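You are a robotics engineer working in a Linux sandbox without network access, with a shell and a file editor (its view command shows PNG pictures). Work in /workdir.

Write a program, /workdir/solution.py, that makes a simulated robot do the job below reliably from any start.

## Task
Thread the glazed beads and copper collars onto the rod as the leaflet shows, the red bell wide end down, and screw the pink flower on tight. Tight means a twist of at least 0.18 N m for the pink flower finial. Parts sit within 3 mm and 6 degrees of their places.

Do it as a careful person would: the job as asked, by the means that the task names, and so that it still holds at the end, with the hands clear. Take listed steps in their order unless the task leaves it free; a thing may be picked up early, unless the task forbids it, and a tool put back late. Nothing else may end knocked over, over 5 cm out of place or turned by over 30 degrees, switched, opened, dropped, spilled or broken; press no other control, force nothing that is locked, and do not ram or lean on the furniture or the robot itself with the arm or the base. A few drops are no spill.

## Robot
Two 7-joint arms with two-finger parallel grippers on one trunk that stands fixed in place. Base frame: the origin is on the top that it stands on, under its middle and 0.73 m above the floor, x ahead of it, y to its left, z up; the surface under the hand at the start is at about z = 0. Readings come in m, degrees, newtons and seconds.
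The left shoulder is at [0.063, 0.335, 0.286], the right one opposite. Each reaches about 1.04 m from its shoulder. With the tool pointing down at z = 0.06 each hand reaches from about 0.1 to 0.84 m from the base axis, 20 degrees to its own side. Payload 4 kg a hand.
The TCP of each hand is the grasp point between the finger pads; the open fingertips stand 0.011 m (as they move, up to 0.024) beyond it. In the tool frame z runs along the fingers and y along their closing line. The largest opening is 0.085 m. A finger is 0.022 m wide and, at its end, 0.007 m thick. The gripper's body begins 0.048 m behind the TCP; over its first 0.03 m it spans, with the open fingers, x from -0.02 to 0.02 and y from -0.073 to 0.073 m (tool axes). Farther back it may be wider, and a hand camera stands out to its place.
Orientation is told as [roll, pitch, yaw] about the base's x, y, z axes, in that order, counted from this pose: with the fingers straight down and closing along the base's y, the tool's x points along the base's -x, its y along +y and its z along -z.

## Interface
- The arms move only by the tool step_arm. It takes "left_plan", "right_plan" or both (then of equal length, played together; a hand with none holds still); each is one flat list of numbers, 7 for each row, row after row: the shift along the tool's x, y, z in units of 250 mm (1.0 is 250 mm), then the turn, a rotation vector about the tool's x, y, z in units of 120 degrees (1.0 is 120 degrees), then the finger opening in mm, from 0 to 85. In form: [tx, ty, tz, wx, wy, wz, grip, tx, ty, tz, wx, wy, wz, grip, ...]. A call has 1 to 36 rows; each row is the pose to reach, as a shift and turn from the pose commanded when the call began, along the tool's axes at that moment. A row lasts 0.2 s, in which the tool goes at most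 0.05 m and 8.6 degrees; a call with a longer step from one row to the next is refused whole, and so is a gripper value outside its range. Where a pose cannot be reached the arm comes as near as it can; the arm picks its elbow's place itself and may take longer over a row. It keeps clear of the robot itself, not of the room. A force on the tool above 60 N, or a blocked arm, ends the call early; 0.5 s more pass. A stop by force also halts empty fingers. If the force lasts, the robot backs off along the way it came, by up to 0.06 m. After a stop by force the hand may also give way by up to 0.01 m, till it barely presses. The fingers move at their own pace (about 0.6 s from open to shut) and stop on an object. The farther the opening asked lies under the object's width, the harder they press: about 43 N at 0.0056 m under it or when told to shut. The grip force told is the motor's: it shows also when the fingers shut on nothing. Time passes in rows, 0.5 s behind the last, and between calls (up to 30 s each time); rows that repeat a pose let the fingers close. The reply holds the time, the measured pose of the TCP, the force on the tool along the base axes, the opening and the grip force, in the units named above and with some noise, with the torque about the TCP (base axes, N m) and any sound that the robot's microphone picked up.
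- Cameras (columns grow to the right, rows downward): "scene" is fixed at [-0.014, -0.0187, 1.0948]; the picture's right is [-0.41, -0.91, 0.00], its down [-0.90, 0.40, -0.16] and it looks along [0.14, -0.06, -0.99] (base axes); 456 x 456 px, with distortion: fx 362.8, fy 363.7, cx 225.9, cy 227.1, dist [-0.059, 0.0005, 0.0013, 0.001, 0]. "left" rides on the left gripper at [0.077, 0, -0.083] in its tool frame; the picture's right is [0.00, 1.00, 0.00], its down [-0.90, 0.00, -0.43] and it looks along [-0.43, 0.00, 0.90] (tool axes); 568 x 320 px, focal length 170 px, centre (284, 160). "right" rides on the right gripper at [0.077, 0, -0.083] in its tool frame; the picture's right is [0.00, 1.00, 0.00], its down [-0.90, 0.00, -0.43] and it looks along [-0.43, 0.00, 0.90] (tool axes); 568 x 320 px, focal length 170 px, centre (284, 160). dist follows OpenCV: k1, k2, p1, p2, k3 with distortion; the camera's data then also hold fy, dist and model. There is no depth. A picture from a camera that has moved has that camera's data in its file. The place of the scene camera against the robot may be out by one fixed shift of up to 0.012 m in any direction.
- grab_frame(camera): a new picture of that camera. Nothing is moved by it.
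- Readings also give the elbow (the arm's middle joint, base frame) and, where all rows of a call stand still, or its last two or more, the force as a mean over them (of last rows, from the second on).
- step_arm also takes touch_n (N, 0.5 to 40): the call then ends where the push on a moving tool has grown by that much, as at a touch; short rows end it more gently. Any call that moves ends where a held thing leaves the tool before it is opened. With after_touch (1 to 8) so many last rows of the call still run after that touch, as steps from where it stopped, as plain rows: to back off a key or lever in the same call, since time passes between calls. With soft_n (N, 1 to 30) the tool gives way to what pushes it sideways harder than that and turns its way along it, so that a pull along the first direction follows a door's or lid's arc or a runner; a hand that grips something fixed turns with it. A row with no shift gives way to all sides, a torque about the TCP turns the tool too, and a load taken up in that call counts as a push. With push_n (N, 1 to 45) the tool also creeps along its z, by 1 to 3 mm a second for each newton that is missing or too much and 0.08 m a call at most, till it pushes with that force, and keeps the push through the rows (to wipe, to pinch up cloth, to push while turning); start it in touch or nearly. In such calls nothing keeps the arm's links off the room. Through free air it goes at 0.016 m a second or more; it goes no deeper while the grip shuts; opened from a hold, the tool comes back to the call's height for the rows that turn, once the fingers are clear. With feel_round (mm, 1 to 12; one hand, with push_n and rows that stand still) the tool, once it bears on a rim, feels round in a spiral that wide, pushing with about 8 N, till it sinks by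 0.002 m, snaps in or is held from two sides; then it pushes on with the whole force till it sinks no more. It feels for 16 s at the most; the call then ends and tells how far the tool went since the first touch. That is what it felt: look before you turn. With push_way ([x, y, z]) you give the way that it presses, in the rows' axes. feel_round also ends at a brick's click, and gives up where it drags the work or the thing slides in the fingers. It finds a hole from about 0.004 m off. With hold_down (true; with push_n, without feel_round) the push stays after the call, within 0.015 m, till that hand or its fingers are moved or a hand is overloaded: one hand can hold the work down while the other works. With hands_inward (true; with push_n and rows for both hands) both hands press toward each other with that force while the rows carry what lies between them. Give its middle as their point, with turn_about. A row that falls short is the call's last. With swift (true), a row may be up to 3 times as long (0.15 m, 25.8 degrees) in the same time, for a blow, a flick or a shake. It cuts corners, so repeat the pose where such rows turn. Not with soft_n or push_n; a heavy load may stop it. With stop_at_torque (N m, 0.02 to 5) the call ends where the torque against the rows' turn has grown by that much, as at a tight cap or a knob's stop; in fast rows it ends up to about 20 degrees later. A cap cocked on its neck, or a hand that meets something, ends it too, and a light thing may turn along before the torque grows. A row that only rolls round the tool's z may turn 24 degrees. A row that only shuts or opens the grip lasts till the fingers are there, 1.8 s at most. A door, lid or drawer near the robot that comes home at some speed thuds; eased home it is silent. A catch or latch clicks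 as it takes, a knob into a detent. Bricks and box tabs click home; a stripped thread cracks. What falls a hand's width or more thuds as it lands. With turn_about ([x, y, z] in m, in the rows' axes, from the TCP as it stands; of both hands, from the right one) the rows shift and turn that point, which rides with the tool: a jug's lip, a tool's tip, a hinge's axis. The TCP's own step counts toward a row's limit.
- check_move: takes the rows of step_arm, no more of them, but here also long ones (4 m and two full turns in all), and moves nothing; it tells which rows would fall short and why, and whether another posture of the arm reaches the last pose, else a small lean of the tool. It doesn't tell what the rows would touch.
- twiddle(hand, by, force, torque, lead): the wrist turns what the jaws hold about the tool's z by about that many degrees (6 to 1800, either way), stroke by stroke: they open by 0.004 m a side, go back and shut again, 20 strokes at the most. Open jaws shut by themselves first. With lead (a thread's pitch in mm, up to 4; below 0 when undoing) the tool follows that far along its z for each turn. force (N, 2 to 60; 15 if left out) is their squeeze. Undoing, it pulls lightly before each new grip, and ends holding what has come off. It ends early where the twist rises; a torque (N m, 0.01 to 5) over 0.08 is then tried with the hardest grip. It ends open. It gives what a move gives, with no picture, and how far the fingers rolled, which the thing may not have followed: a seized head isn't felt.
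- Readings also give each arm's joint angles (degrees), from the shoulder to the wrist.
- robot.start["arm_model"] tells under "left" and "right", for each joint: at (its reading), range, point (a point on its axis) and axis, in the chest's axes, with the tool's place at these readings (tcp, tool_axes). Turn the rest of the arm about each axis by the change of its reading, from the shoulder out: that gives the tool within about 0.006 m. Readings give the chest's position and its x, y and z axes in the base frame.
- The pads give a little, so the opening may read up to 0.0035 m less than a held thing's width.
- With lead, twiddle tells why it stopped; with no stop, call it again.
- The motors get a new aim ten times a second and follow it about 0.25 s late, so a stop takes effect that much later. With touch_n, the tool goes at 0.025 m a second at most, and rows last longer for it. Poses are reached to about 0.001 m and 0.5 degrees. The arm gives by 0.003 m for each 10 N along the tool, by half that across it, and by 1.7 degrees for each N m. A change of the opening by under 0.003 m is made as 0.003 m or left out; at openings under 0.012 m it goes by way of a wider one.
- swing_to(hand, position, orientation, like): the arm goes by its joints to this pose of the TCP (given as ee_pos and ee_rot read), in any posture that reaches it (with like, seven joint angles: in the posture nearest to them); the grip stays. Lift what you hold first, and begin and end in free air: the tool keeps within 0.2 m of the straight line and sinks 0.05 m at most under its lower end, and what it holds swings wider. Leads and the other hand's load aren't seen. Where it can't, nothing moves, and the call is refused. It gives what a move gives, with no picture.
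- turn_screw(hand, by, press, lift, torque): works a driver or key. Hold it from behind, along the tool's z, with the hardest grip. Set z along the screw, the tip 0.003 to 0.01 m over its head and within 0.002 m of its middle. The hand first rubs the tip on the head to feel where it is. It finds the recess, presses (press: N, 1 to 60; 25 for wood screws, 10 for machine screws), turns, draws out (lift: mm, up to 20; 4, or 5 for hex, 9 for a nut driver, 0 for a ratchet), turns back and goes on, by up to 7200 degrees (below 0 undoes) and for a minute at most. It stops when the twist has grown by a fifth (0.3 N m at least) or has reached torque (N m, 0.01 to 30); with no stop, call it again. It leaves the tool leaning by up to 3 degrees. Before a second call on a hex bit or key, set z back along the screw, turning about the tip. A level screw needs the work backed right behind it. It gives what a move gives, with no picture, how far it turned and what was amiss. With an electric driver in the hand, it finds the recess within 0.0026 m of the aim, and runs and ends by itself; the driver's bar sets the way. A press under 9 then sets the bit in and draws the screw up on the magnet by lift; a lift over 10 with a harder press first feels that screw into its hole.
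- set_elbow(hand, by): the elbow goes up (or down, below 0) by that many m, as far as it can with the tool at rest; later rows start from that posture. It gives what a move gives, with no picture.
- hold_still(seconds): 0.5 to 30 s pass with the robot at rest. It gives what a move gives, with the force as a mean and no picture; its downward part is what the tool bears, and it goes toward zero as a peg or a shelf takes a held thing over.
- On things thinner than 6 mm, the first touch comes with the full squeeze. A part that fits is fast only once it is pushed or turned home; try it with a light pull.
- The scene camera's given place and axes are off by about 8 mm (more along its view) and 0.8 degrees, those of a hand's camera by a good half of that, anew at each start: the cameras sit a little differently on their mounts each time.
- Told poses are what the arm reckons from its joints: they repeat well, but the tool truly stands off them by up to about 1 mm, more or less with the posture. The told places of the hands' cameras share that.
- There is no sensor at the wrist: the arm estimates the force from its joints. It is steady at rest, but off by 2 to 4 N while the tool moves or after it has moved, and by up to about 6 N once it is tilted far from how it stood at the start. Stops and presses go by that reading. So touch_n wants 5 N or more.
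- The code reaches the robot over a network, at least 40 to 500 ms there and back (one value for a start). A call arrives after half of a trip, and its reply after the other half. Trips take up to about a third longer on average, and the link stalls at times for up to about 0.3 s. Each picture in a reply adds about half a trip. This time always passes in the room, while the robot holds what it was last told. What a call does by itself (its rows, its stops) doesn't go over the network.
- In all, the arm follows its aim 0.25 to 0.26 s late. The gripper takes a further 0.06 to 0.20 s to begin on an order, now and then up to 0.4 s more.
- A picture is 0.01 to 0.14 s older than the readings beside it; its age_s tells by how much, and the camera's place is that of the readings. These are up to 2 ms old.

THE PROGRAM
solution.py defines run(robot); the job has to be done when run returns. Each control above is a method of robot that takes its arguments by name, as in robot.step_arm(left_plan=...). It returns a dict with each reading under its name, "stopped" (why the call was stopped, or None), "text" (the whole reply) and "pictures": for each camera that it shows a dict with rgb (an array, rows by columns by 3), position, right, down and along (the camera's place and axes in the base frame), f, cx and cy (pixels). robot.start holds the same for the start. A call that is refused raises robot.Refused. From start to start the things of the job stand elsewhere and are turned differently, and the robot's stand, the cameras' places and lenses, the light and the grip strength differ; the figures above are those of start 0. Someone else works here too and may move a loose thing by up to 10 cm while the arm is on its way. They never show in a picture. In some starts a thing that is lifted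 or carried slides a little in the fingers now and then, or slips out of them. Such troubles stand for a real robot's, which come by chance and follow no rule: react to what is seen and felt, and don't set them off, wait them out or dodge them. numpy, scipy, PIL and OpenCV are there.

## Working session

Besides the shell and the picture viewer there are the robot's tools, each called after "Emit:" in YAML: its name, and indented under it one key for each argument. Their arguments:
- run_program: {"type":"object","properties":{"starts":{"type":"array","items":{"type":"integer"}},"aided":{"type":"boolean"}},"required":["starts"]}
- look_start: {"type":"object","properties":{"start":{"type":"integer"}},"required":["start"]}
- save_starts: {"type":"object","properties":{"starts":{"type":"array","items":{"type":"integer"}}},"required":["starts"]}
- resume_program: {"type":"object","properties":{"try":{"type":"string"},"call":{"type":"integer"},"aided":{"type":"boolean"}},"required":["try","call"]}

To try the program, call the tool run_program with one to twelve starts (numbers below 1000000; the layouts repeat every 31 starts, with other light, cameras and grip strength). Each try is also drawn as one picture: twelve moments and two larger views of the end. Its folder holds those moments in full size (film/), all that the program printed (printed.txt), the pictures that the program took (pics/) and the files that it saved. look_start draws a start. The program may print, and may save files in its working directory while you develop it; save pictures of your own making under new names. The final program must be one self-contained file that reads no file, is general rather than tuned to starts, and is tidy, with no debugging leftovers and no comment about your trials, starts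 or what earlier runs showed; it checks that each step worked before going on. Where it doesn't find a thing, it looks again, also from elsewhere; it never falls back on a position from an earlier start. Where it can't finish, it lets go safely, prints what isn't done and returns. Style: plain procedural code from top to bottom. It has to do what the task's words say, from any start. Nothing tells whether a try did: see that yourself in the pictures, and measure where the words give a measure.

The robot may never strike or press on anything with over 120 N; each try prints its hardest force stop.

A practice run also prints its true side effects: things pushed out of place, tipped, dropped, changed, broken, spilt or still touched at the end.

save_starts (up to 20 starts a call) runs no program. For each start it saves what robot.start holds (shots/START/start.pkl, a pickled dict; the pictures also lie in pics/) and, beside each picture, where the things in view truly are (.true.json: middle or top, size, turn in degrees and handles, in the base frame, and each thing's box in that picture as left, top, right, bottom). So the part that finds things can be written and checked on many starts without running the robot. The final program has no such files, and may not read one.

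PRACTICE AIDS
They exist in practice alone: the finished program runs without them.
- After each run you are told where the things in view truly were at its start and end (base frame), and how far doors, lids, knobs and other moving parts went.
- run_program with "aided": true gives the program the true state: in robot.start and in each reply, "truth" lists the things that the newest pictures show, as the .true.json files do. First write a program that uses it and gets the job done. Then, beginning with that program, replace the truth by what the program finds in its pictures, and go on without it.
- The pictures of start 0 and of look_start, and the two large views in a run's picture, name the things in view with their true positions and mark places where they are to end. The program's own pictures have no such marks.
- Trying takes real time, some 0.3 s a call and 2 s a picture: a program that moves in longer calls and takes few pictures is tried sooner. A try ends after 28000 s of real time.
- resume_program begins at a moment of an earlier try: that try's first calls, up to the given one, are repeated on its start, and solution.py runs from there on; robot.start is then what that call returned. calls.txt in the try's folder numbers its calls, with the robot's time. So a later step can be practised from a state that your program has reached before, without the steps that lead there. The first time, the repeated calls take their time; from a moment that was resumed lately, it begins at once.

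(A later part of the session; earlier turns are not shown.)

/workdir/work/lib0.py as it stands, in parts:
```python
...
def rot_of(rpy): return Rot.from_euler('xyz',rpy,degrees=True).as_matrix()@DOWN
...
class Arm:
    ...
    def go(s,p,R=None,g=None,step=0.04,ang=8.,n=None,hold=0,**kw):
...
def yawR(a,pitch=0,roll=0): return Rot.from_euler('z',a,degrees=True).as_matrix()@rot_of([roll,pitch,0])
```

```bash
cd /workdir; ls runs/003_start0 runs/003_start0/pics | head -80; cut -c1-420 runs/003_start0/printed.txt; cat runs/003_start0/calls.txt | cut -c1-200 | head
```

```text
runs/003_start0:
calls.txt
film
film.png
log.pkl
pics
printed.txt
solution.py

runs/003_start0/pics:
000_left.json
000_left.png
000_right.json
000_right.png
000_scene.json
000_scene.png
002_left.json
002_left.png
004_left.json
004_left.png
007_left.json
007_left.png
009_left.json
009_left.png
012_left.json
012_left.png
014_left.json
014_left.png
016_left.json
016_left.png
020_right.json
020_right.png
023_right.json
023_right.png
025_right.json
025_right.png
027_right.json
027_right.png
032_right.json
032_right.png
035_right.json
035_right.png
039_right.json
039_right.png
041_right.json
041_right.png
dict_keys(['stopped', 'text', 'clock', 'left_ee_pos', 'left_ee_rot', 'left_force', 'left_torque', 'left_width', 'left_grasp_force', 'left_joint angles', 'left_elbow', 'right_ee_pos', 'right_ee_rot', 'right_force', 'right_torque', 'right_width', 'right_grasp_force', 'right_joint angles', 'right_elbow', 'chest position', 'chest axes', 'truth', 'pictures', 'arm_model'])
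left go [0.42 0.11 0.33] [  0. -20.   0.] -> [0.4205 0.1095 0.3297] [-0.1, -19.9, 0.0] F [-0.5, -1.0, 0.2] w 0.0852 0.1 [32.2, 5.0, -9.1, 100.6, 15.8, 60.1, 132.7] None t 2.5 []
clock: 2.5
left_ee_pos: [0.4205, 0.1095, 0.3297]
left_ee_rot: [-0.1, -19.9, 0.0]
left_force: [-0.5, -1.0, 0.2]
left_torque: [0.13, -0.08, 0.08]
left_width: 0.0852
left_grasp_force: 0.1
left_joint angles: [32.2, 5.0, -9.1, 100.6, 15.8, 60.1, 132.7]
left_elbow: [0.093, 0.3162, 0.705]
right_ee_pos: [0.4274, -0.4591, 0.3494]
right_ee_rot: [0.0, -0.1, 0.0]
right_force: [0.1, -0.1, 0.1]
right_torque: [0.07, 0.06, 0.0]
right_width: 0.0852
right_grasp_force: 0.0
right_joint angles: [24.0, 14.0, 56.7, 88.3, -11.8, 83.9, -147.0]
right_elbow: [0.161, -0.2939, 0.693]
left joints allow a turn about the tool's z of: [40.0, -310.0]
chest position: [0.0, -0.0001, 0.2858]
chest axes: [[1.0, 0.0, 0.0], [0.0, 1.0, 0.0], [0.0, 0.0, 1.0]]
dict_keys(['stopped', 'text', 'clock', 'left_ee_pos', 'left_ee_rot', 'left_force', 'left_torque', 'left_width', 'left_grasp_force', 'left_joint angles', 'left_elbow', 'right_ee_pos', 'right_ee_rot', 'right_force', 'right_torque', 'right_width', 'right_grasp_force', 'right_joint angles', 'right_elbow', "left joints allow a turn about the tool's z of", 'chest position', 'chest axes', 'truth', 'pictures'])
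taken dict_keys(['stopped', 'text', 'taken', 'truth', 'pictures'])
left go [0.47 0.21 0.25] [  0. -12.   0.] -> [0.4703 0.2094 0.2501] [-0.1, -11.9, 0.1] F [0.1, -1.7, 2.7] w 0.0852 0.0 [16.5, 12.1, -2.9, 105.3, 5.8, 51.5, 157.4] None t 4.4 []
left go [0.4  0.21 0.14] [  0. -12.   0.] -> [0.3998 0.2092 0.1404] [0.0, -12.0, 0.2] F [-0.6, -0.6, 1.2] w 0.0852 0.0 [22.8, 15.1, -0.7, 127.3, 11.1, 27.0, 146.8] None t 6.3 []
left go [0.47 0.11 0.25] [  0. -12.   0.] -> [0.4708 0.1109 0.2504] [0.0, -12.0, 0.2] F [-0.3, 0.0, 0.3] w 0.0852 0.0 [28.7, 17.5, -4.5, 97.7, 9.6, 55.0, 142.1] None t 9.1 []
left go [0.4  0.11 0.14] [  0. -12.   0.] -> [0.4003 0.1098 0.1403] [0.0, -12.0, 0.2] F [0.3, -0.5, 0.7] w 0.0852 0.2 [36.9, 20.5, -1.9, 118.5, 15.3, 32.6, 128.8] None t 11.7 []
left go [0.47 0.01 0.25] [  0. -12.   0.] -> [0.4698 0.0091 0.25  ] [0.1, -11.9, 0.1] F [0.8, -0.2, 1.2] w 0.0852 0.1 [40.3, 25.4, -3.6, 85.9, 11.2, 60.7, 131.6] None t 13.7 []
left go [0.4  0.01 0.14] [  0. -12.   0.] -> [0.4006 0.0099 0.1407] [0.0, -12.1, 0.1] F [0.3, 0.2, 0.5] w 0.0852 0.0 [47.8, 27.5, -1.8, 105.8, 15.7, 39.9, 119.0] None t 15.7 []
left go [0.35 0.1  0.35] [0. 0. 0.] -> [0.3506 0.1003 0.3506] [-0.2, -0.2, -0.1] F [-0.4, -0.6, 0.7] w 0.0852 0.1 [31.8, 8.1, -7.5, 89.7, 1.1, 81.9, 140.8] None t 17.9 []
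right go [ 0.31  -0.195  0.35 ] [0. 0. 0.] -> [ 0.3107 -0.195   0.3501] [0.0, 0.0, -0.1] F [0.2, -0.6, 1.2] w 0.0852 0.0 [98.5, 40.3, 125.8, 103.5, -32.3, 100.9, -152.0] None t 22.1 []
right go [ 0.31  -0.195  0.28 ] [0. 0. 0.] -> [ 0.3107 -0.1949  0.2798] [0.0, 0.0, -0.1] F [0.4, -2.4, 0.9] w 0.0852 0.0 [96.8, 43.8, 120.6, 114.4, -36.6, 91.3, -148.5] None t 23.7 []
right go [ 0.31  -0.195  0.24 ] [0. 0. 0.] -> [ 0.311  -0.1952  0.2399] [0.0, 0.0, -0.1] F [0.7, -1.0, -0.1] w 0.0852 0.1 [94.8, 46.0, 116.6, 119.8, -40.1, 86.2, -145.9] None t 25.2 []
right go [ 0.31  -0.195  0.215] [0. 0. 0.] -> [ 0.3108 -0.1957  0.2155] [0.0, 0.0, 0.0] F [0.5, -1.5, 0.4] w 0.0852 0.0 [93.4, 47.3, 113.8, 123.0, -42.6, 83.2, -144.0] None t 26.4 []
right go [ 0.31  -0.195  0.32 ] [0. 0. 0.] -> [ 0.3103 -0.1948  0.3196] [0.0, -0.1, 0.0] F [1.0, -1.1, -0.1] w 0.0852 0.0 [98.2, 41.7, 123.8, 108.4, -33.8, 96.6, -150.8] None t 28.8 []
right go [ 0.269 -0.368  0.32 ] [0. 0. 0.] -> [ 0.2686 -0.368   0.32  ] [0.3, -0.1, 0.0] F [0.4, -0.9, 0.6] w 0.0852 0.1 [95.6, 26.5, 139.9, 116.4, -17.1, 84.8, -131.0] None t 30.5 []
right go [ 0.269 -0.368  0.06 ] [0. 0. 0.] -> [ 0.269  -0.3679  0.1067] [-0.1, 0.2, 0.0] F [0.5, -1.1, 0.6] w 0.0852 0.0 [23.5, 11.8, 40.1, 144.8, -16.5, 27.3, -149.3] None t 33.6 []
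clock: 33.6
left_ee_pos: [0.3509, 0.1, 0.3503]
left_ee_rot: [0.0, -0.1, -0.1]
left_force: [-0.2, -0.7, -0.1]
left_torque: [0.08, -0.12, 0.02]
left_width: 0.0852
left_grasp_force: 0.0
left_joint angles: [31.9, 8.3, -7.5, 89.6, 1.1, 82.1, 140.7]
left_elbow: [0.114, 0.303, 0.702]
right_ee_pos: [0.269, -0.3679, 0.1067]
right_ee_rot: [-0.1, 0.2, 0.0]
right_force: [0.5, -1.1, 0.6]
right_torque: [0.31, 0.05, 0.13]
right_width: 0.0852
right_grasp_force: 0.0
right_joint angles: [23.5, 11.8, 40.1, 144.8, -16.5, 27.3, -149.3]
right_elbow: [0.146, -0.2999, 0.6971]
right hand out of reach, approached as far as the arm can: row 6 (row 6: joint 4 at its end (1 is at the shoulder); short by 0.009 m and 0.0 degrees)
right joints allow a turn about the tool's z of: [30.0, -360.0]
chest position: [0.0, -0.0001, 0.2858]
chest axes: [[1.0, 0.0, 0.0], [0.0, 1.0, 0.0], [0.0, 0.0, 1.0]]
right go [ 0.269 -0.368  0.02 ] [0. 0. 0.] -> [ 0.2701 -0.368   0.0879] [-0.2, 0.3, 0.0] F [0.4, -0.6, 0.8] w 0.0852 0.1 [-16.1, 15.0, -6.9, 145.0, 5.7, 20.4, -175.9] None t 36.2 []
clock: 36.2
left_ee_pos: [0.3509, 0.0999, 0.3501]
left_ee_rot: [0.0, -0.1, -0.1]
left_force: [-0.2, -0.8, -0.1]
left_torque: [0.09, -0.1, 0.02]
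left_width: 0.0852
left_grasp_force: 0.1
left_joint angles: [31.9, 8.3, -7.5, 89.5, 1.1, 82.1, 140.7]
left_elbow: [0.114, 0.303, 0.702]
right_ee_pos: [0.2701, -0.368, 0.0879]
right_ee_rot: [-0.2, 0.3, 0.0]
right_force: [0.4, -0.6, 0.8]
right_torque: [0.17, -0.01, 0.23]
right_width: 0.0852
right_grasp_force: 0.1
right_joint angles: [-16.1, 15.0, -6.9, 145.0, 5.7, 20.4, -175.9]
right_elbow: [0.1629, -0.3651, 0.692]
right hand out of reach, approached as far as the arm can: row 1 (row 1: joint 4, 7 at its end (1 is at the shoulder); short by 0.01 m and 0.0 degrees)
right joints allow a turn about the tool's z of: [10.0, -360.0]
chest position: [0.0, -0.0001, 0.2858]
chest axes: [[1.0, 0.0, 0.0], [0.0, 1.0, 0.0], [0.0, 0.0, 1.0]]
right go [ 0.269 -0.368  0.08 ] [0. 0. 0.] -> [ 0.2711 -0.3687  0.0852] [0.3, 0.0, 0.0] F [0.7, -0.4, 0.9] w 0.0852 0.1 [-17.2, 15.7, -7.3, 145.2, 5.1, 19.4, -174.7] None t 37.4 []
clock: 37.4
left_ee_pos: [0.3509, 0.1, 0.3502]
left_ee_rot: [0.0, -0.1, -0.1]
left_force: [-0.1, -0.9, -0.2]
left_torque: [0.1, -0.1, 0.01]
left_width: 0.0852
left_grasp_force: 0.1
left_joint angles: [31.9, 8.3, -7.5, 89.6, 1.1, 82.1, 140.7]
left_elbow: [0.114, 0.303, 0.702]
right_ee_pos: [0.2711, -0.3687, 0.0852]
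right_ee_rot: [0.3, 0.0, 0.0]
right_force: [0.7, -0.4, 0.9]
right_torque: [0.35, 0.05, 0.07]
right_width: 0.0852
right_grasp_force: 0.1
right_joint angles: [-17.2, 15.7, -7.3, 145.2, 5.1, 19.4, -174.7]
right_elbow: [0.1669, -0.369, 0.691]
right hand out of reach, approached as far as the arm can: row 1 (row 1: joint 4, 7 at its end (1 is at the shoulder); short by 0.006 m and 0.0 degrees)
right joints allow a turn about the tool's z of: [10.0, -360.0]
chest position: [0.0, -0.0001, 0.2858]
chest axes: [[1.0, 0.0, 0.0], [0.0, 1.0, 0.0], [0.0, 0.0, 1.0]]
right go [ 0.41  -0.355  0.08 ] [0. 0. 0.] -> [ 0.41   -0.3549  0.0795] [-0.2, 0.3, -0.1] F [0.0, -0.9, -0.2] w 0.0852 0.1 [3.1, 27.3, 9.6, 122.5, -8.1, 31.1, -167.7] None t 39.7 []
right go [ 0.41  -0.355  0.025] [0. 0. 0.] -> [ 0.4097 -0.3551  0.0251] [-0.2, 0.3, -0.1] F [-0.1, -0.3, 0.1] w 0.0852 0.0 [6.0, 35.5, 13.8, 124.9, -21.0, 22.0, -155.2] None t 41.9 []
right go [ 0.41  -0.355  0.35 ] [0. 0. 0.] -> [ 0.4116 -0.354   0.3497] [-0.2, 0.2, 0.0] F [-0.3, -1.9, -0.5] w 0.0852 0.0 [20.7, 5.5, 27.7, 93.3, -2.4, 81.9, -172.8] None t 44.7 []
{'stopped': None, 'text': 'right hand would fall short: row 1 (row 1: joint 6, 7 at its end (1 is at the shoulder); short by 0.002 m and 101.0 degrees; another posture of the arm reaches the last pose)', 'right hand would fall short': 'row 1 (row 1: joint 6, 7 at its end (1 is at the shoulder); short by 0.002 m and 101.0 degrees; another posture of the arm reaches the last pose)', 'truth': [{'name': 'blue fluted bead
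{'stopped': None, 'text': 'every row is in reach', 'every row is in reach': '', 'truth': [{'name': 'blue fluted bead', 'centre': [0.134, -0.063, 0.014], 'size': [0.056, 0.056, 0.028], 'yaw': 145.0, 'tilt': 0, 'foot_top_z': [0.0, 0.028]}, {'name': 'copper collar', 'centre': [0.357, -0.592, 0.006], 'size': [0.021, 0.021, 0.011], 'yaw': 58.0, 'tilt': 0, 'foot_top_z': [0.0, 0.011]}, {'name': 'yellow round bead', 'centre'
{'stopped': None, 'text': "right hand would fall short: row 1 (row 1: the arm would meet the robot's body; short by 0.145 m and 0.0 degrees; no clear posture reaches the last pose from here)", 'right hand would fall short': "row 1 (row 1: the arm would meet the robot's body; short by 0.145 m and 0.0 degrees; no clear posture reaches the last pose from here)", 'truth': [{'name': 'blue fluted bead', 'centre': [0.134, -
1 2.5 s step_arm
2 2.7 s grab_frame
3 4.4 s step_arm
4 4.6 s grab_frame
5 6.3 s step_arm
6 6.5 s grab_frame
7 9.1 s step_arm
8 9.3 s grab_frame
9 11.7 s step_arm
10 11.9 s grab_frame
```

```bash
cd /workdir; cat > work/rect.py <<'E'
import json,cv2,numpy as np
d='runs/003_start0/pics/'
def proj(c,P):
    v=P-np.array(c['position']);z=v@np.array(c['along'])
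    return c['cx']+c['f']*(v@np.array(c['right']))/z, c['cy']+c['f']*(v@np.array(c['down']))/z
ims=[cv2.imread(d+n+'_left.png')[::-1,::-1] for n in ['002','004','007','009','012','014','016']]
ims=[cv2.resize(i,None,fx=1.7,fy=1.7,interpolation=cv2.INTER_CUBIC) for i in ims]
cv2.imwrite('work/a.png',np.vstack([np.hstack([ims[1],ims[5]]),np.hstack([ims[2],ims[6]]),np.hstack([ims[0],ims[4]])]))
ims=[cv2.imread(d+n+'_right.png') for n in ['020','023','025','027','032','035','039','041']]
ims=[cv2.resize(i,None,fx=1.5,fy=1.5,interpolation=cv2.INTER_CUBIC) for i in ims]
cv2.imwrite('work/b.png',np.vstack([np.hstack(ims[0:2]),np.hstack(ims[2:4]),np.hstack(ims[6:8])]))
E
python3 work/rect.py
```

```text
(no output)
```

View /workdir/work/a.png

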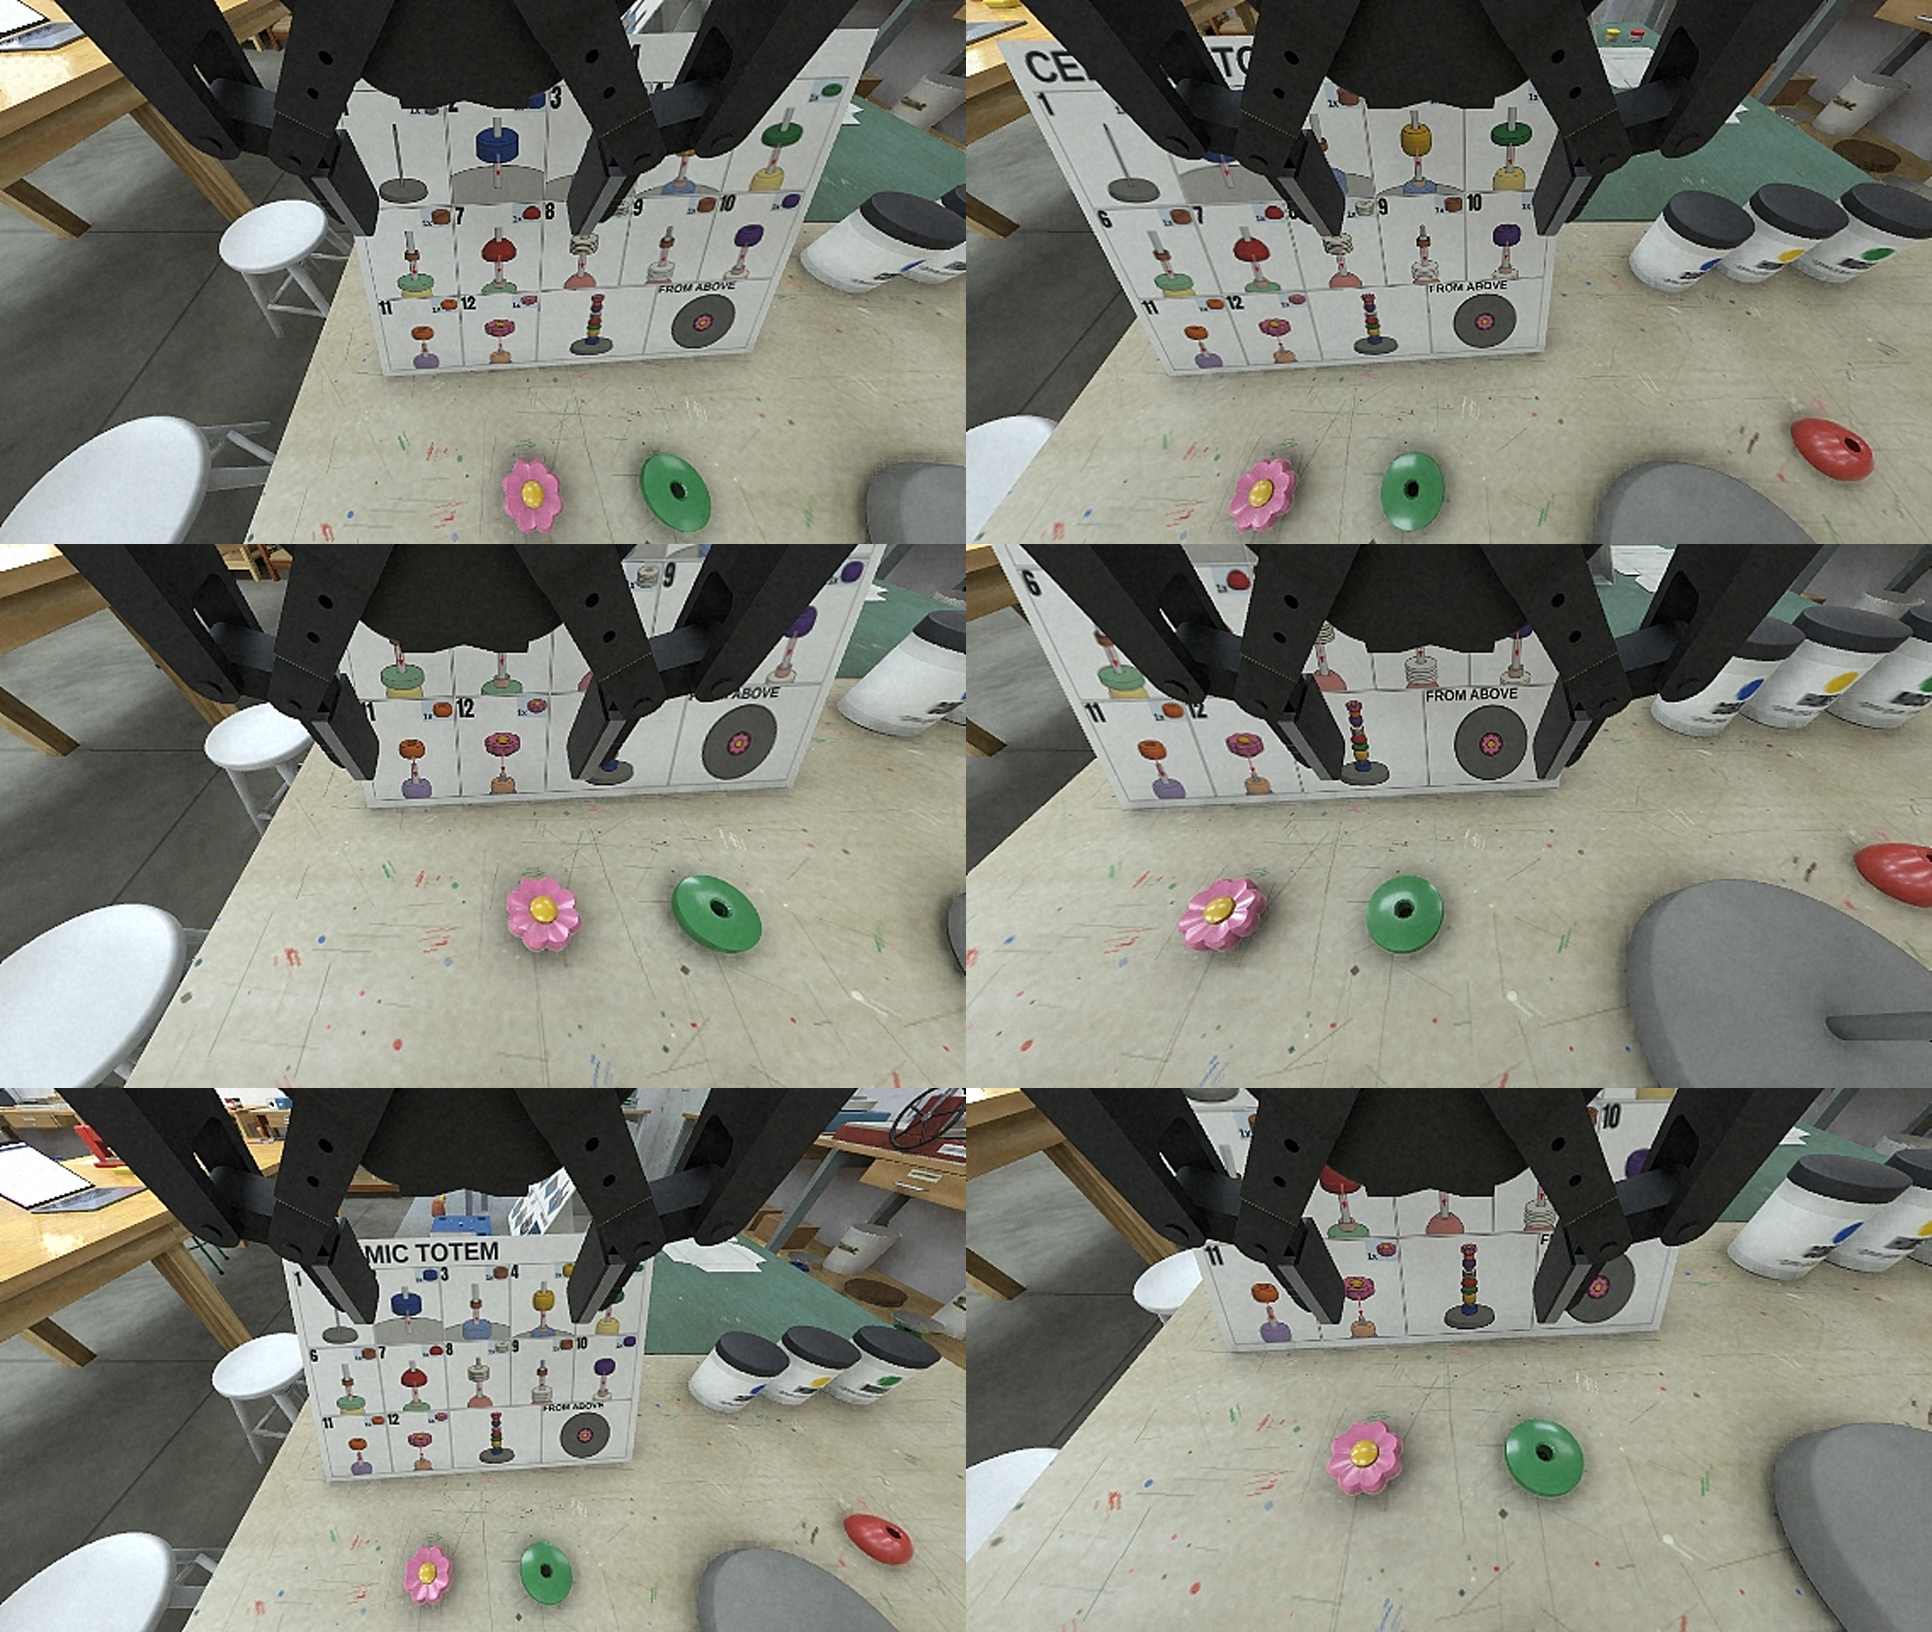

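View /workdir/work/b.png

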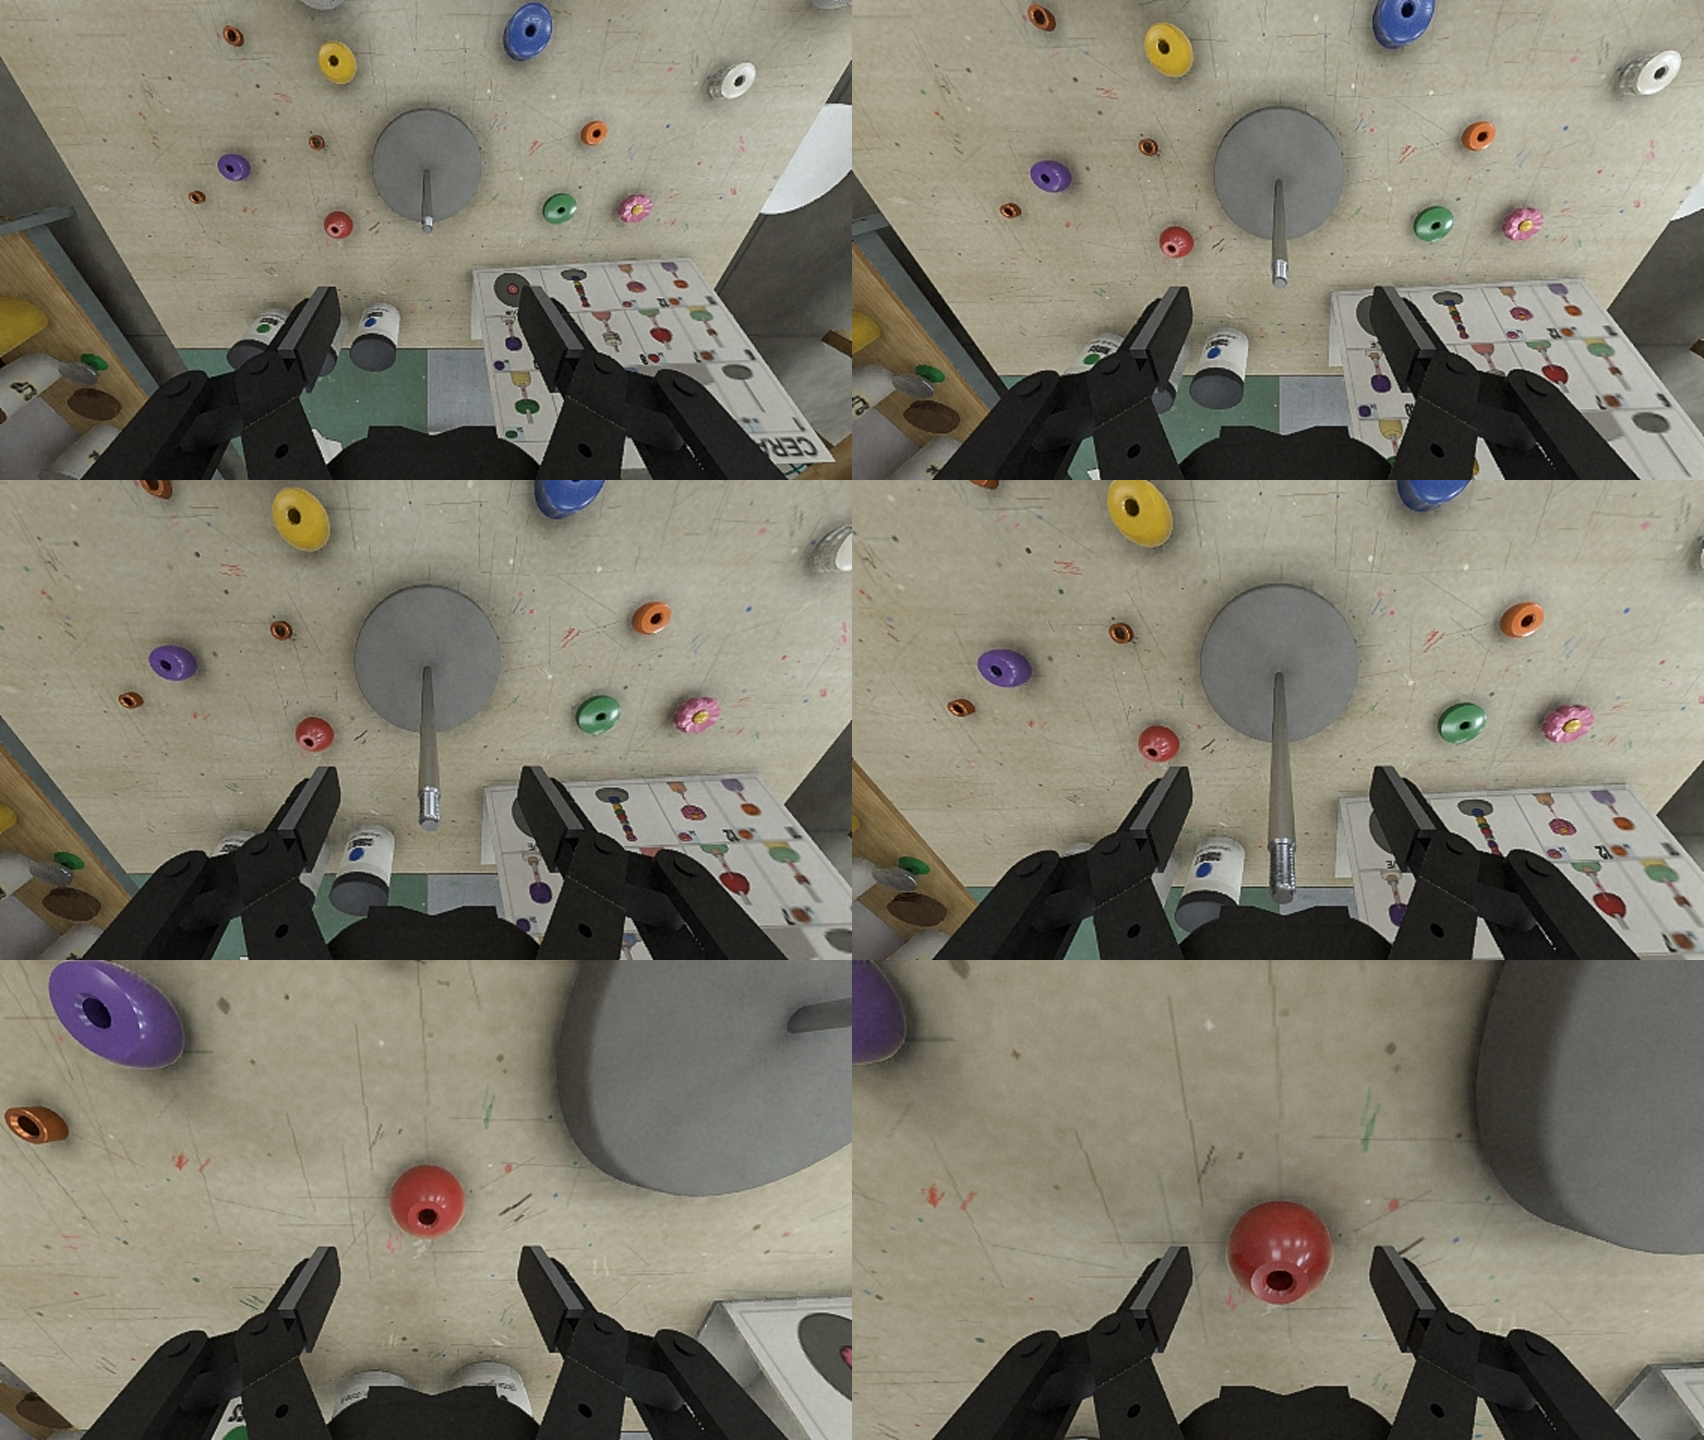

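```bash
cd /workdir; cat >> work/lib0.py <<'E'
def tip(w): return 0.024-(0.05687-np.sqrt(0.05715**2-(w/2-0.0057)**2))
def tiltR(az,th):
    # az: direction of the tool's +x (camera side) ; th>0: wrist displaced toward the camera side
    return Rot.from_euler('z',az+180,degrees=True).as_matrix()@rot_of([0,-th,0])
def tr(r,name):
    return [ (o['centre'],o['tilt'],o['yaw']) for o in r['truth'] if o['name'].startswith(name)]
def extra(r):
    return {k:v for k,v in r.items() if not k.startswith(('left_','right_','chest')) and k not in('text','truth','pictures','clock')}
E
cat work/lib0.py > solution.py; cat >> solution.py <<'E'
def run(robot):
    L=Arm(robot,'left');Rr=Arm(robot,'right')
    rod=np.array([0.31,-0.195,0.256])
    def snap(h,name):
        r=robot.grab_frame(camera=h); print('  truth',name,tr(r,name)); return r
    # tilted: green with the left hand
    th=35; R=tiltR(150,th); z=R[:,2]; x=R[:,0]
    c=np.array([0.378,0.037,0.008]); w=0.056
    corner=z*tip(w)+x*0.011; print('corner',corner)
    hdir=np.array([x[0],x[1],0]);hdir/=np.linalg.norm(hdir)
    p=np.array([c[0],c[1],0.002])-corner+hdir*0.002
    L.go([0.35,0.05,0.33],R,74)
    L.go(p+[0,0,0.06]); snap('left','green')
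    L.go(p,step=0.02,hold=1); snap('left','green')
    r=L.go(p,g=45,hold=2); print(extra(r)); snap('left','green')
    off=p-c
    L.go(p+[0,0,0.29]); snap('left','green')
    L.go(rod+off+[0,0,0.008+0.012],hold=2); snap('left','green'); snap('right','green');
    r=L.go(rod+off+[0,0,-0.02],touch_n=6); print(extra(r)); snap('left','green')
    if not r['stopped']:
        r=L.go(rod+off+[0,0,-0.1],touch_n=8); print(extra(r)); snap('left','green')
        r=L.go(rod+off+[0,0,-0.23],touch_n=8); print(extra(r)); snap('left','green')
        r=L.go(L.p,g=74,hold=2); print(extra(r)); snap('left','green')
        L.go(L.p+hdir*0.07+[0,0,0.02]); snap('left','green')
    L.go([0.3,0.1,0.35])
    # straight down: red with the right hand
    c=np.array([0.41,-0.355,0.014]); w=0.052
    p=np.array([c[0],c[1],tip(w)+0.002]); off=p-c
    Rr.go(p+[0,0,0.1],yawR(0),70)
    Rr.go(p,step=0.02,hold=1); r=Rr.go(p,g=40,hold=2); snap('right','red')
    Rr.go(p+[0,0,0.29]); snap('right','red')
    Rr.go(rod+off+[0,0,0.014+0.012],hold=2); snap('right','red')
    r=Rr.go(rod+off+[0,0,-0.03],touch_n=6); print(extra(r)); snap('right','red')
    r=Rr.go(Rr.p,g=70,hold=5); print(extra(r)); snap('right','red')
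    Rr.go(Rr.p+[0,0,0.1]); snap('right','red')
E
```

```text
(no output)
```

Emit:
run_program:
  starts: [0]
  aided: true

```text
start 0: the program ran to its end; ended at 59 s after 37 calls; force stops 0; side effects: none; picture: runs/004_start0/film.png
truly, at the start (base frame, m): blue fluted bead middle [0.134, -0.063, 0.014], turned 145.0 degrees; copper collar middle [0.357, -0.592, 0.006], turned 58.0 degrees; yellow round bead middle [0.167, -0.316, 0.019], turned 52.0 degrees; green flat bead middle [0.378, 0.037, 0.008], turned -175.0 degrees; red bell bead middle [0.41, -0.355, 0.014], turned 19.0 degrees; white grooved bead middle [0.189, 0.235, 0.012], turned 23.0 degrees; copper collar middle [0.269, -0.368, 0.006], turned -124.0 degrees; purple barrel bead middle [0.305, -0.505, 0.013], turned -36.0 degrees; orange small bead middle [0.256, 0.062, 0.009], turned 12.0 degrees; pink flower finial middle [0.376, 0.163, 0.013], turned 114.0 degrees; totem leaflet middle [0.588, 0.111, 0.133], turned -86.0 degrees; glaze jar middle [0.645, -0.41, 0.053], turned -90.0 degrees; glaze jar middle [0.645, -0.525, 0.053], turned -104.0 degrees; glaze jar middle [0.63, -0.295, 0.053], turned -76.0 degrees; totem base middle [0.31, -0.195, 0.128], turned -90.0 degrees
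truly, at the end (base frame, m): blue fluted bead middle [0.134, -0.063, 0.014], turned 145.0 degrees; copper collar middle [0.357, -0.592, 0.006], turned 58.0 degrees; yellow round bead middle [0.167, -0.316, 0.019], turned 52.0 degrees; green flat bead middle [0.311, -0.195, 0.04], turned -175.0 degrees; copper collar middle [0.135, -0.456, 0.006], turned -95.0 degrees; red bell bead middle [0.31, -0.196, 0.062], turned 9.0 degrees; white grooved bead middle [0.189, 0.235, 0.012], turned 23.0 degrees; copper collar middle [0.269, -0.368, 0.006], turned -124.0 degrees; purple barrel bead middle [0.305, -0.505, 0.013], turned -36.0 degrees; orange small bead middle [0.256, 0.062, 0.009], turned 12.0 degrees; pink flower finial middle [0.376, 0.163, 0.013], turned 114.0 degrees; totem base middle [0.31, -0.195, 0.128], turned -90.0 degrees; totem leaflet middle [0.588, 0.111, 0.133], turned -86.0 degrees; glaze jar middle [0.63, -0.295, 0.053], turned -76.0 degrees
ts allow a turn about the tool's z of": [120.0, -340.0]}
  truth green [([0.311, -0.195, 0.04], 0, -175.0)]
left go [ 0.2449 -0.1575  0.077 ] [  0.  -35.1 -29.8] -> [ 0.2458 -0.1576  0.0775] [-0.1, -35.2, -29.8] F [-0.4, 0.5, 0.8] w 0.0744 0.1 [79.2, 39.4, -8.8, 115.2, 85.6, 33.8, 47.2] None t 35.7 []
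  truth green [([0.311, -0.195, 0.04], 0, -175.0)]
left go [0.3  0.1  0.35] [  0.  -35.1 -29.8] -> [0.3021 0.0998 0.3499] [-0.1, -35.1, -29.8] F [0.5, -0.2, -0.1] w 0.0744 0.1 [67.5, -19.4, 6.3, 124.0, 26.7, 47.3, 135.5] None t 39.1 []
right go [ 0.41   -0.355   0.1226] [0. 0. 0.] -> [ 0.4091 -0.3548  0.122 ] [-0.2, 0.0, 0.0] F [-0.5, -0.8, 0.5] w 0.07 0.0 [29.9, 26.0, 45.7, 121.2, -27.0, 43.3, -147.0] None t 41.2 []
right go [ 0.41   -0.355   0.0226] [0. 0. 0.] -> [ 0.4092 -0.3555  0.0222] [-0.1, -0.1, 0.0] F [0.3, -0.4, 0.5] w 0.07 0.0 [17.9, 38.3, 30.7, 125.8, -44.3, 26.9, -131.9] None t 43.1 []
right go [ 0.41   -0.355   0.0226] [0. 0. 0.] -> [ 0.4093 -0.3554  0.0223] [-0.1, -0.1, 0.0] F [0.4, -0.2, 0.6] w 0.0508 42.3 [17.9, 38.3, 30.7, 125.8, -44.3, 26.8, -131.9] None t 44.8 []
  truth red [([0.41, -0.355, 0.014], 0, 19.0)]
right go [ 0.41   -0.355   0.3126] [0. 0. 0.] -> [ 0.4091 -0.355   0.3121] [0.0, -0.1, 0.0] F [1.5, -0.6, -1.4] w 0.0508 42.5 [44.9, 8.1, 57.0, 100.2, -7.0, 75.3, -166.4] None t 47.5 []
  truth red [([0.41, -0.355, 0.304], 0, 19.0)]
right go [ 0.31   -0.195   0.2906] [0. 0. 0.] -> [ 0.3094 -0.1957  0.2901] [0.0, 0.0, 0.0] F [0.5, -2.0, 0.2] w 0.0508 41.5 [104.6, 34.0, 117.1, 113.1, -30.0, 84.8, -160.0] None t 50.8 []
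  truth red [([0.31, -0.195, 0.282], 0, 19.0)]
right go [ 0.31   -0.195   0.2346] [0. 0. 0.] -> [ 0.31   -0.1954  0.2343] [0.0, 0.0, 0.0] F [1.6, -0.6, -0.9] w 0.0508 41.5 [98.8, 39.0, 111.9, 120.7, -36.6, 78.7, -153.3] None t 54.1 []
{'stopped': None, "right joints allow a turn about the tool's z of": [50.0, -360.0]}
  truth red [([0.31, -0.195, 0.226], 0, 19.0)]
right go [ 0.31   -0.195   0.2346] [0. 0. 0.] -> [ 0.3099 -0.1953  0.2344] [0.0, 0.0, 0.0] F [1.5, -0.6, -0.3] w 0.07 0.0 [98.8, 39.0, 111.9, 120.7, -36.6, 78.7, -153.3] None t 56.6 []
{'stopped': None, "right joints allow a turn about the tool's z of": [50.0, -360.0], 'heard': 'thud'}
  truth red [([0.31, -0.196, 0.062], 0, 9.0)]
right go [ 0.31   -0.195   0.3346] [0. 0. 0.] -> [ 0.3094 -0.1952  0.3339] [-0.1, -0.2, -0.1] F [1.4, -1.4, -0.2] w 0.07 0.0 [104.2, 35.3, 122.2, 106.3, -29.4, 93.6, -158.8] None t 58.2 []
  truth red [([0.31, -0.196, 0.062], 0, 9.0)]
```

```bash
cd /workdir; d=$(ls -d runs/* | tail -1); grep -v -E "^(left_|right_|chest|clock)" $d/printed.txt | cut -c1-300
```

```text
corner [ 0.00200683 -0.00115864 -0.02248735]
left go [0.35 0.05 0.33] [  0. -35. -30.] -> [0.3506 0.0499 0.33  ] [0.0, -35.1, -29.8] F [0.5, -0.3, 1.4] w 0.0744 0.1 [34.1, -7.5, -17.3, 119.4, 17.5, 36.1, 146.6] None t 2.8 []
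left go [0.3743 0.0392 0.0845] [  0. -35. -30.] -> [0.3739 0.0388 0.0853] [-0.1, -35.1, -29.8] F [0.3, 0.6, 0.5] w 0.0744 0.1 [30.5, 34.0, -28.1, 140.6, 132.4, 37.2, 29.6] None t 6.8 []
  truth green [([0.378, 0.037, 0.008], 0, -175.0)]
left go [0.3743 0.0392 0.0245] [  0. -35. -30.] -> [0.3735 0.0395 0.0249] [-0.1, -35.1, -29.8] F [-1.0, -0.9, 0.3] w 0.0744 0.1 [30.5, 48.4, -28.8, 141.6, 141.6, 51.2, 22.3] None t 8.7 []
  truth green [([0.378, 0.037, 0.008], 0, -175.0)]
left go [0.3743 0.0392 0.0245] [  0. -35. -30.] -> [0.3737 0.0395 0.0253] [0.0, -35.1, -29.8] F [-0.6, -1.3, 1.2] w 0.0556 39.8 [30.5, 48.4, -28.8, 141.6, 141.6, 51.1, 22.3] None t 10.7 []
{'stopped': None, "left joints allow a turn about the tool's z of": [190.0, -250.0]}
  truth green [([0.378, 0.037, 0.008], 1, -175.0)]
left go [0.3743 0.0392 0.3145] [  0. -35. -30.] -> [0.3746 0.0391 0.3148] [0.0, -35.1, -29.8] F [-0.5, 0.4, 0.8] w 0.0556 39.8 [35.2, -3.0, -15.1, 118.9, 20.7, 32.5, 144.8] None t 15.3 []
  truth green [([0.379, 0.036, 0.298], 1, -175.0)]
left go [ 0.3063 -0.1928  0.2925] [  0. -35. -30.] -> [ 0.3062 -0.193   0.2923] [-0.1, -35.1, -29.8] F [0.3, 0.1, 0.5] w 0.0556 39.9 [60.8, 24.3, -24.7, 91.7, 48.6, 52.7, 102.0] None t 18.2 []
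  truth green [([0.311, -0.196, 0.276], 1, -175.0)]
  truth green [([0.311, -0.196, 0.276], 1, -175.0)]
left go [ 0.3063 -0.1928  0.2525] [  0. -35. -30.] -> [ 0.3061 -0.1928  0.2525] [0.0, -35.1, -29.8] F [0.5, 1.1, 0.2] w 0.0556 39.8 [62.2, 26.6, -22.8, 96.0, 53.0, 48.0, 95.9] None t 21.2 []
{'stopped': None, "left joints allow a turn about the tool's z of": [90.0, -340.0]}
  truth green [([0.311, -0.195, 0.236], 1, -175.0)]
left go [ 0.3063 -0.1928  0.1725] [  0. -35. -30.] -> [ 0.306  -0.1927  0.173 ] [0.0, -35.1, -29.8] F [0.8, 0.9, 0.4] w 0.0556 39.5 [66.0, 32.7, -17.4, 102.4, 64.1, 39.6, 81.5] None t 26.2 []
{'stopped': None, "left joints allow a turn about the tool's z of": [100.0, -340.0]}
  truth green [([0.311, -0.195, 0.156], 1, -175.0)]
left go [ 0.3063 -0.1928  0.0425] [  0. -35. -30.] -> [ 0.3055 -0.1925  0.057 ] [0.0, -35.1, -29.8] F [-0.4, -0.2, 0.6] w 0.0556 39.4 [73.4, 44.7, -6.7, 107.0, 85.7, 29.8, 54.5] stopped in row 4 (left hand): the force on the tool changed by as much as was asked; the commanded pose now lies on the ro
left joints allow a turn about the tool's z of: [120.0, -340.0]
stopped in row 4 (left hand): the force on the tool changed by as much as was asked; the commanded pose now lies on the row's line, as far along as the tool got
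{'stopped': "stopped in row 4 (left hand): the force on the tool changed by as much as was asked; the commanded pose now lies on the row's line, as far along as the tool got", "left joints allow a turn about the tool's z of": [120.0, -340.0], 'stopped in row 4 (left hand)': "the force on the tool ch
  truth green [([0.311, -0.195, 0.04], 1, -175.0)]
left go [ 0.3055 -0.1925  0.057 ] [  0.  -35.1 -29.8] -> [ 0.3057 -0.1926  0.057 ] [0.0, -35.1, -29.8] F [-0.1, -0.3, 0.4] w 0.0744 0.0 [73.4, 44.7, -6.7, 107.0, 85.8, 29.8, 54.5] None t 34.3 []
{'stopped': None, "left joints allow a turn about the tool's z of": [120.0, -340.0]}
  truth green [([0.311, -0.195, 0.04], 0, -175.0)]
left go [ 0.2449 -0.1575  0.077 ] [  0.  -35.1 -29.8] -> [ 0.2458 -0.1576  0.0775] [-0.1, -35.2, -29.8] F [-0.4, 0.5, 0.8] w 0.0744 0.1 [79.2, 39.4, -8.8, 115.2, 85.6, 33.8, 47.2] None t 35.7 []
  truth green [([0.311, -0.195, 0.04], 0, -175.0)]
left go [0.3  0.1  0.35] [  0.  -35.1 -29.8] -> [0.3021 0.0998 0.3499] [-0.1, -35.1, -29.8] F [0.5, -0.2, -0.1] w 0.0744 0.1 [67.5, -19.4, 6.3, 124.0, 26.7, 47.3, 135.5] None t 39.1 []
right go [ 0.41   -0.355   0.1226] [0. 0. 0.] -> [ 0.4091 -0.3548  0.122 ] [-0.2, 0.0, 0.0] F [-0.5, -0.8, 0.5] w 0.07 0.0 [29.9, 26.0, 45.7, 121.2, -27.0, 43.3, -147.0] None t 41.2 []
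right go [ 0.41   -0.355   0.0226] [0. 0. 0.] -> [ 0.4092 -0.3555  0.0222] [-0.1, -0.1, 0.0] F [0.3, -0.4, 0.5] w 0.07 0.0 [17.9, 38.3, 30.7, 125.8, -44.3, 26.9, -131.9] None t 43.1 []
right go [ 0.41   -0.355   0.0226] [0. 0. 0.] -> [ 0.4093 -0.3554  0.0223] [-0.1, -0.1, 0.0] F [0.4, -0.2, 0.6] w 0.0508 42.3 [17.9, 38.3, 30.7, 125.8, -44.3, 26.8, -131.9] None t 44.8 []
  truth red [([0.41, -0.355, 0.014], 0, 19.0)]
right go [ 0.41   -0.355   0.3126] [0. 0. 0.] -> [ 0.4091 -0.355   0.3121] [0.0, -0.1, 0.0] F [1.5, -0.6, -1.4] w 0.0508 42.5 [44.9, 8.1, 57.0, 100.2, -7.0, 75.3, -166.4] None t 47.5 []
  truth red [([0.41, -0.355, 0.304], 0, 19.0)]
right go [ 0.31   -0.195   0.2906] [0. 0. 0.] -> [ 0.3094 -0.1957  0.2901] [0.0, 0.0, 0.0] F [0.5, -2.0, 0.2] w 0.0508 41.5 [104.6, 34.0, 117.1, 113.1, -30.0, 84.8, -160.0] None t 50.8 []
  truth red [([0.31, -0.195, 0.282], 0, 19.0)]
right go [ 0.31   -0.195   0.2346] [0. 0. 0.] -> [ 0.31   -0.1954  0.2343] [0.0, 0.0, 0.0] F [1.6, -0.6, -0.9] w 0.0508 41.5 [98.8, 39.0, 111.9, 120.7, -36.6, 78.7, -153.3] None t 54.1 []
{'stopped': None, "right joints allow a turn about the tool's z of": [50.0, -360.0]}
  truth red [([0.31, -0.195, 0.226], 0, 19.0)]
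right go [ 0.31   -0.195   0.2346] [0. 0. 0.] -> [ 0.3099 -0.1953  0.2344] [0.0, 0.0, 0.0] F [1.5, -0.6, -0.3] w 0.07 0.0 [98.8, 39.0, 111.9, 120.7, -36.6, 78.7, -153.3] None t 56.6 []
{'stopped': None, "right joints allow a turn about the tool's z of": [50.0, -360.0], 'heard': 'thud'}
  truth red [([0.31, -0.196, 0.062], 0, 9.0)]
right go [ 0.31   -0.195   0.3346] [0. 0. 0.] -> [ 0.3094 -0.1952  0.3339] [-0.1, -0.2, -0.1] F [1.4, -1.4, -0.2] w 0.07 0.0 [104.2, 35.3, 122.2, 106.3, -29.4, 93.6, -158.8] None t 58.2 []
  truth red [([0.31, -0.196, 0.062], 0, 9.0)]
```

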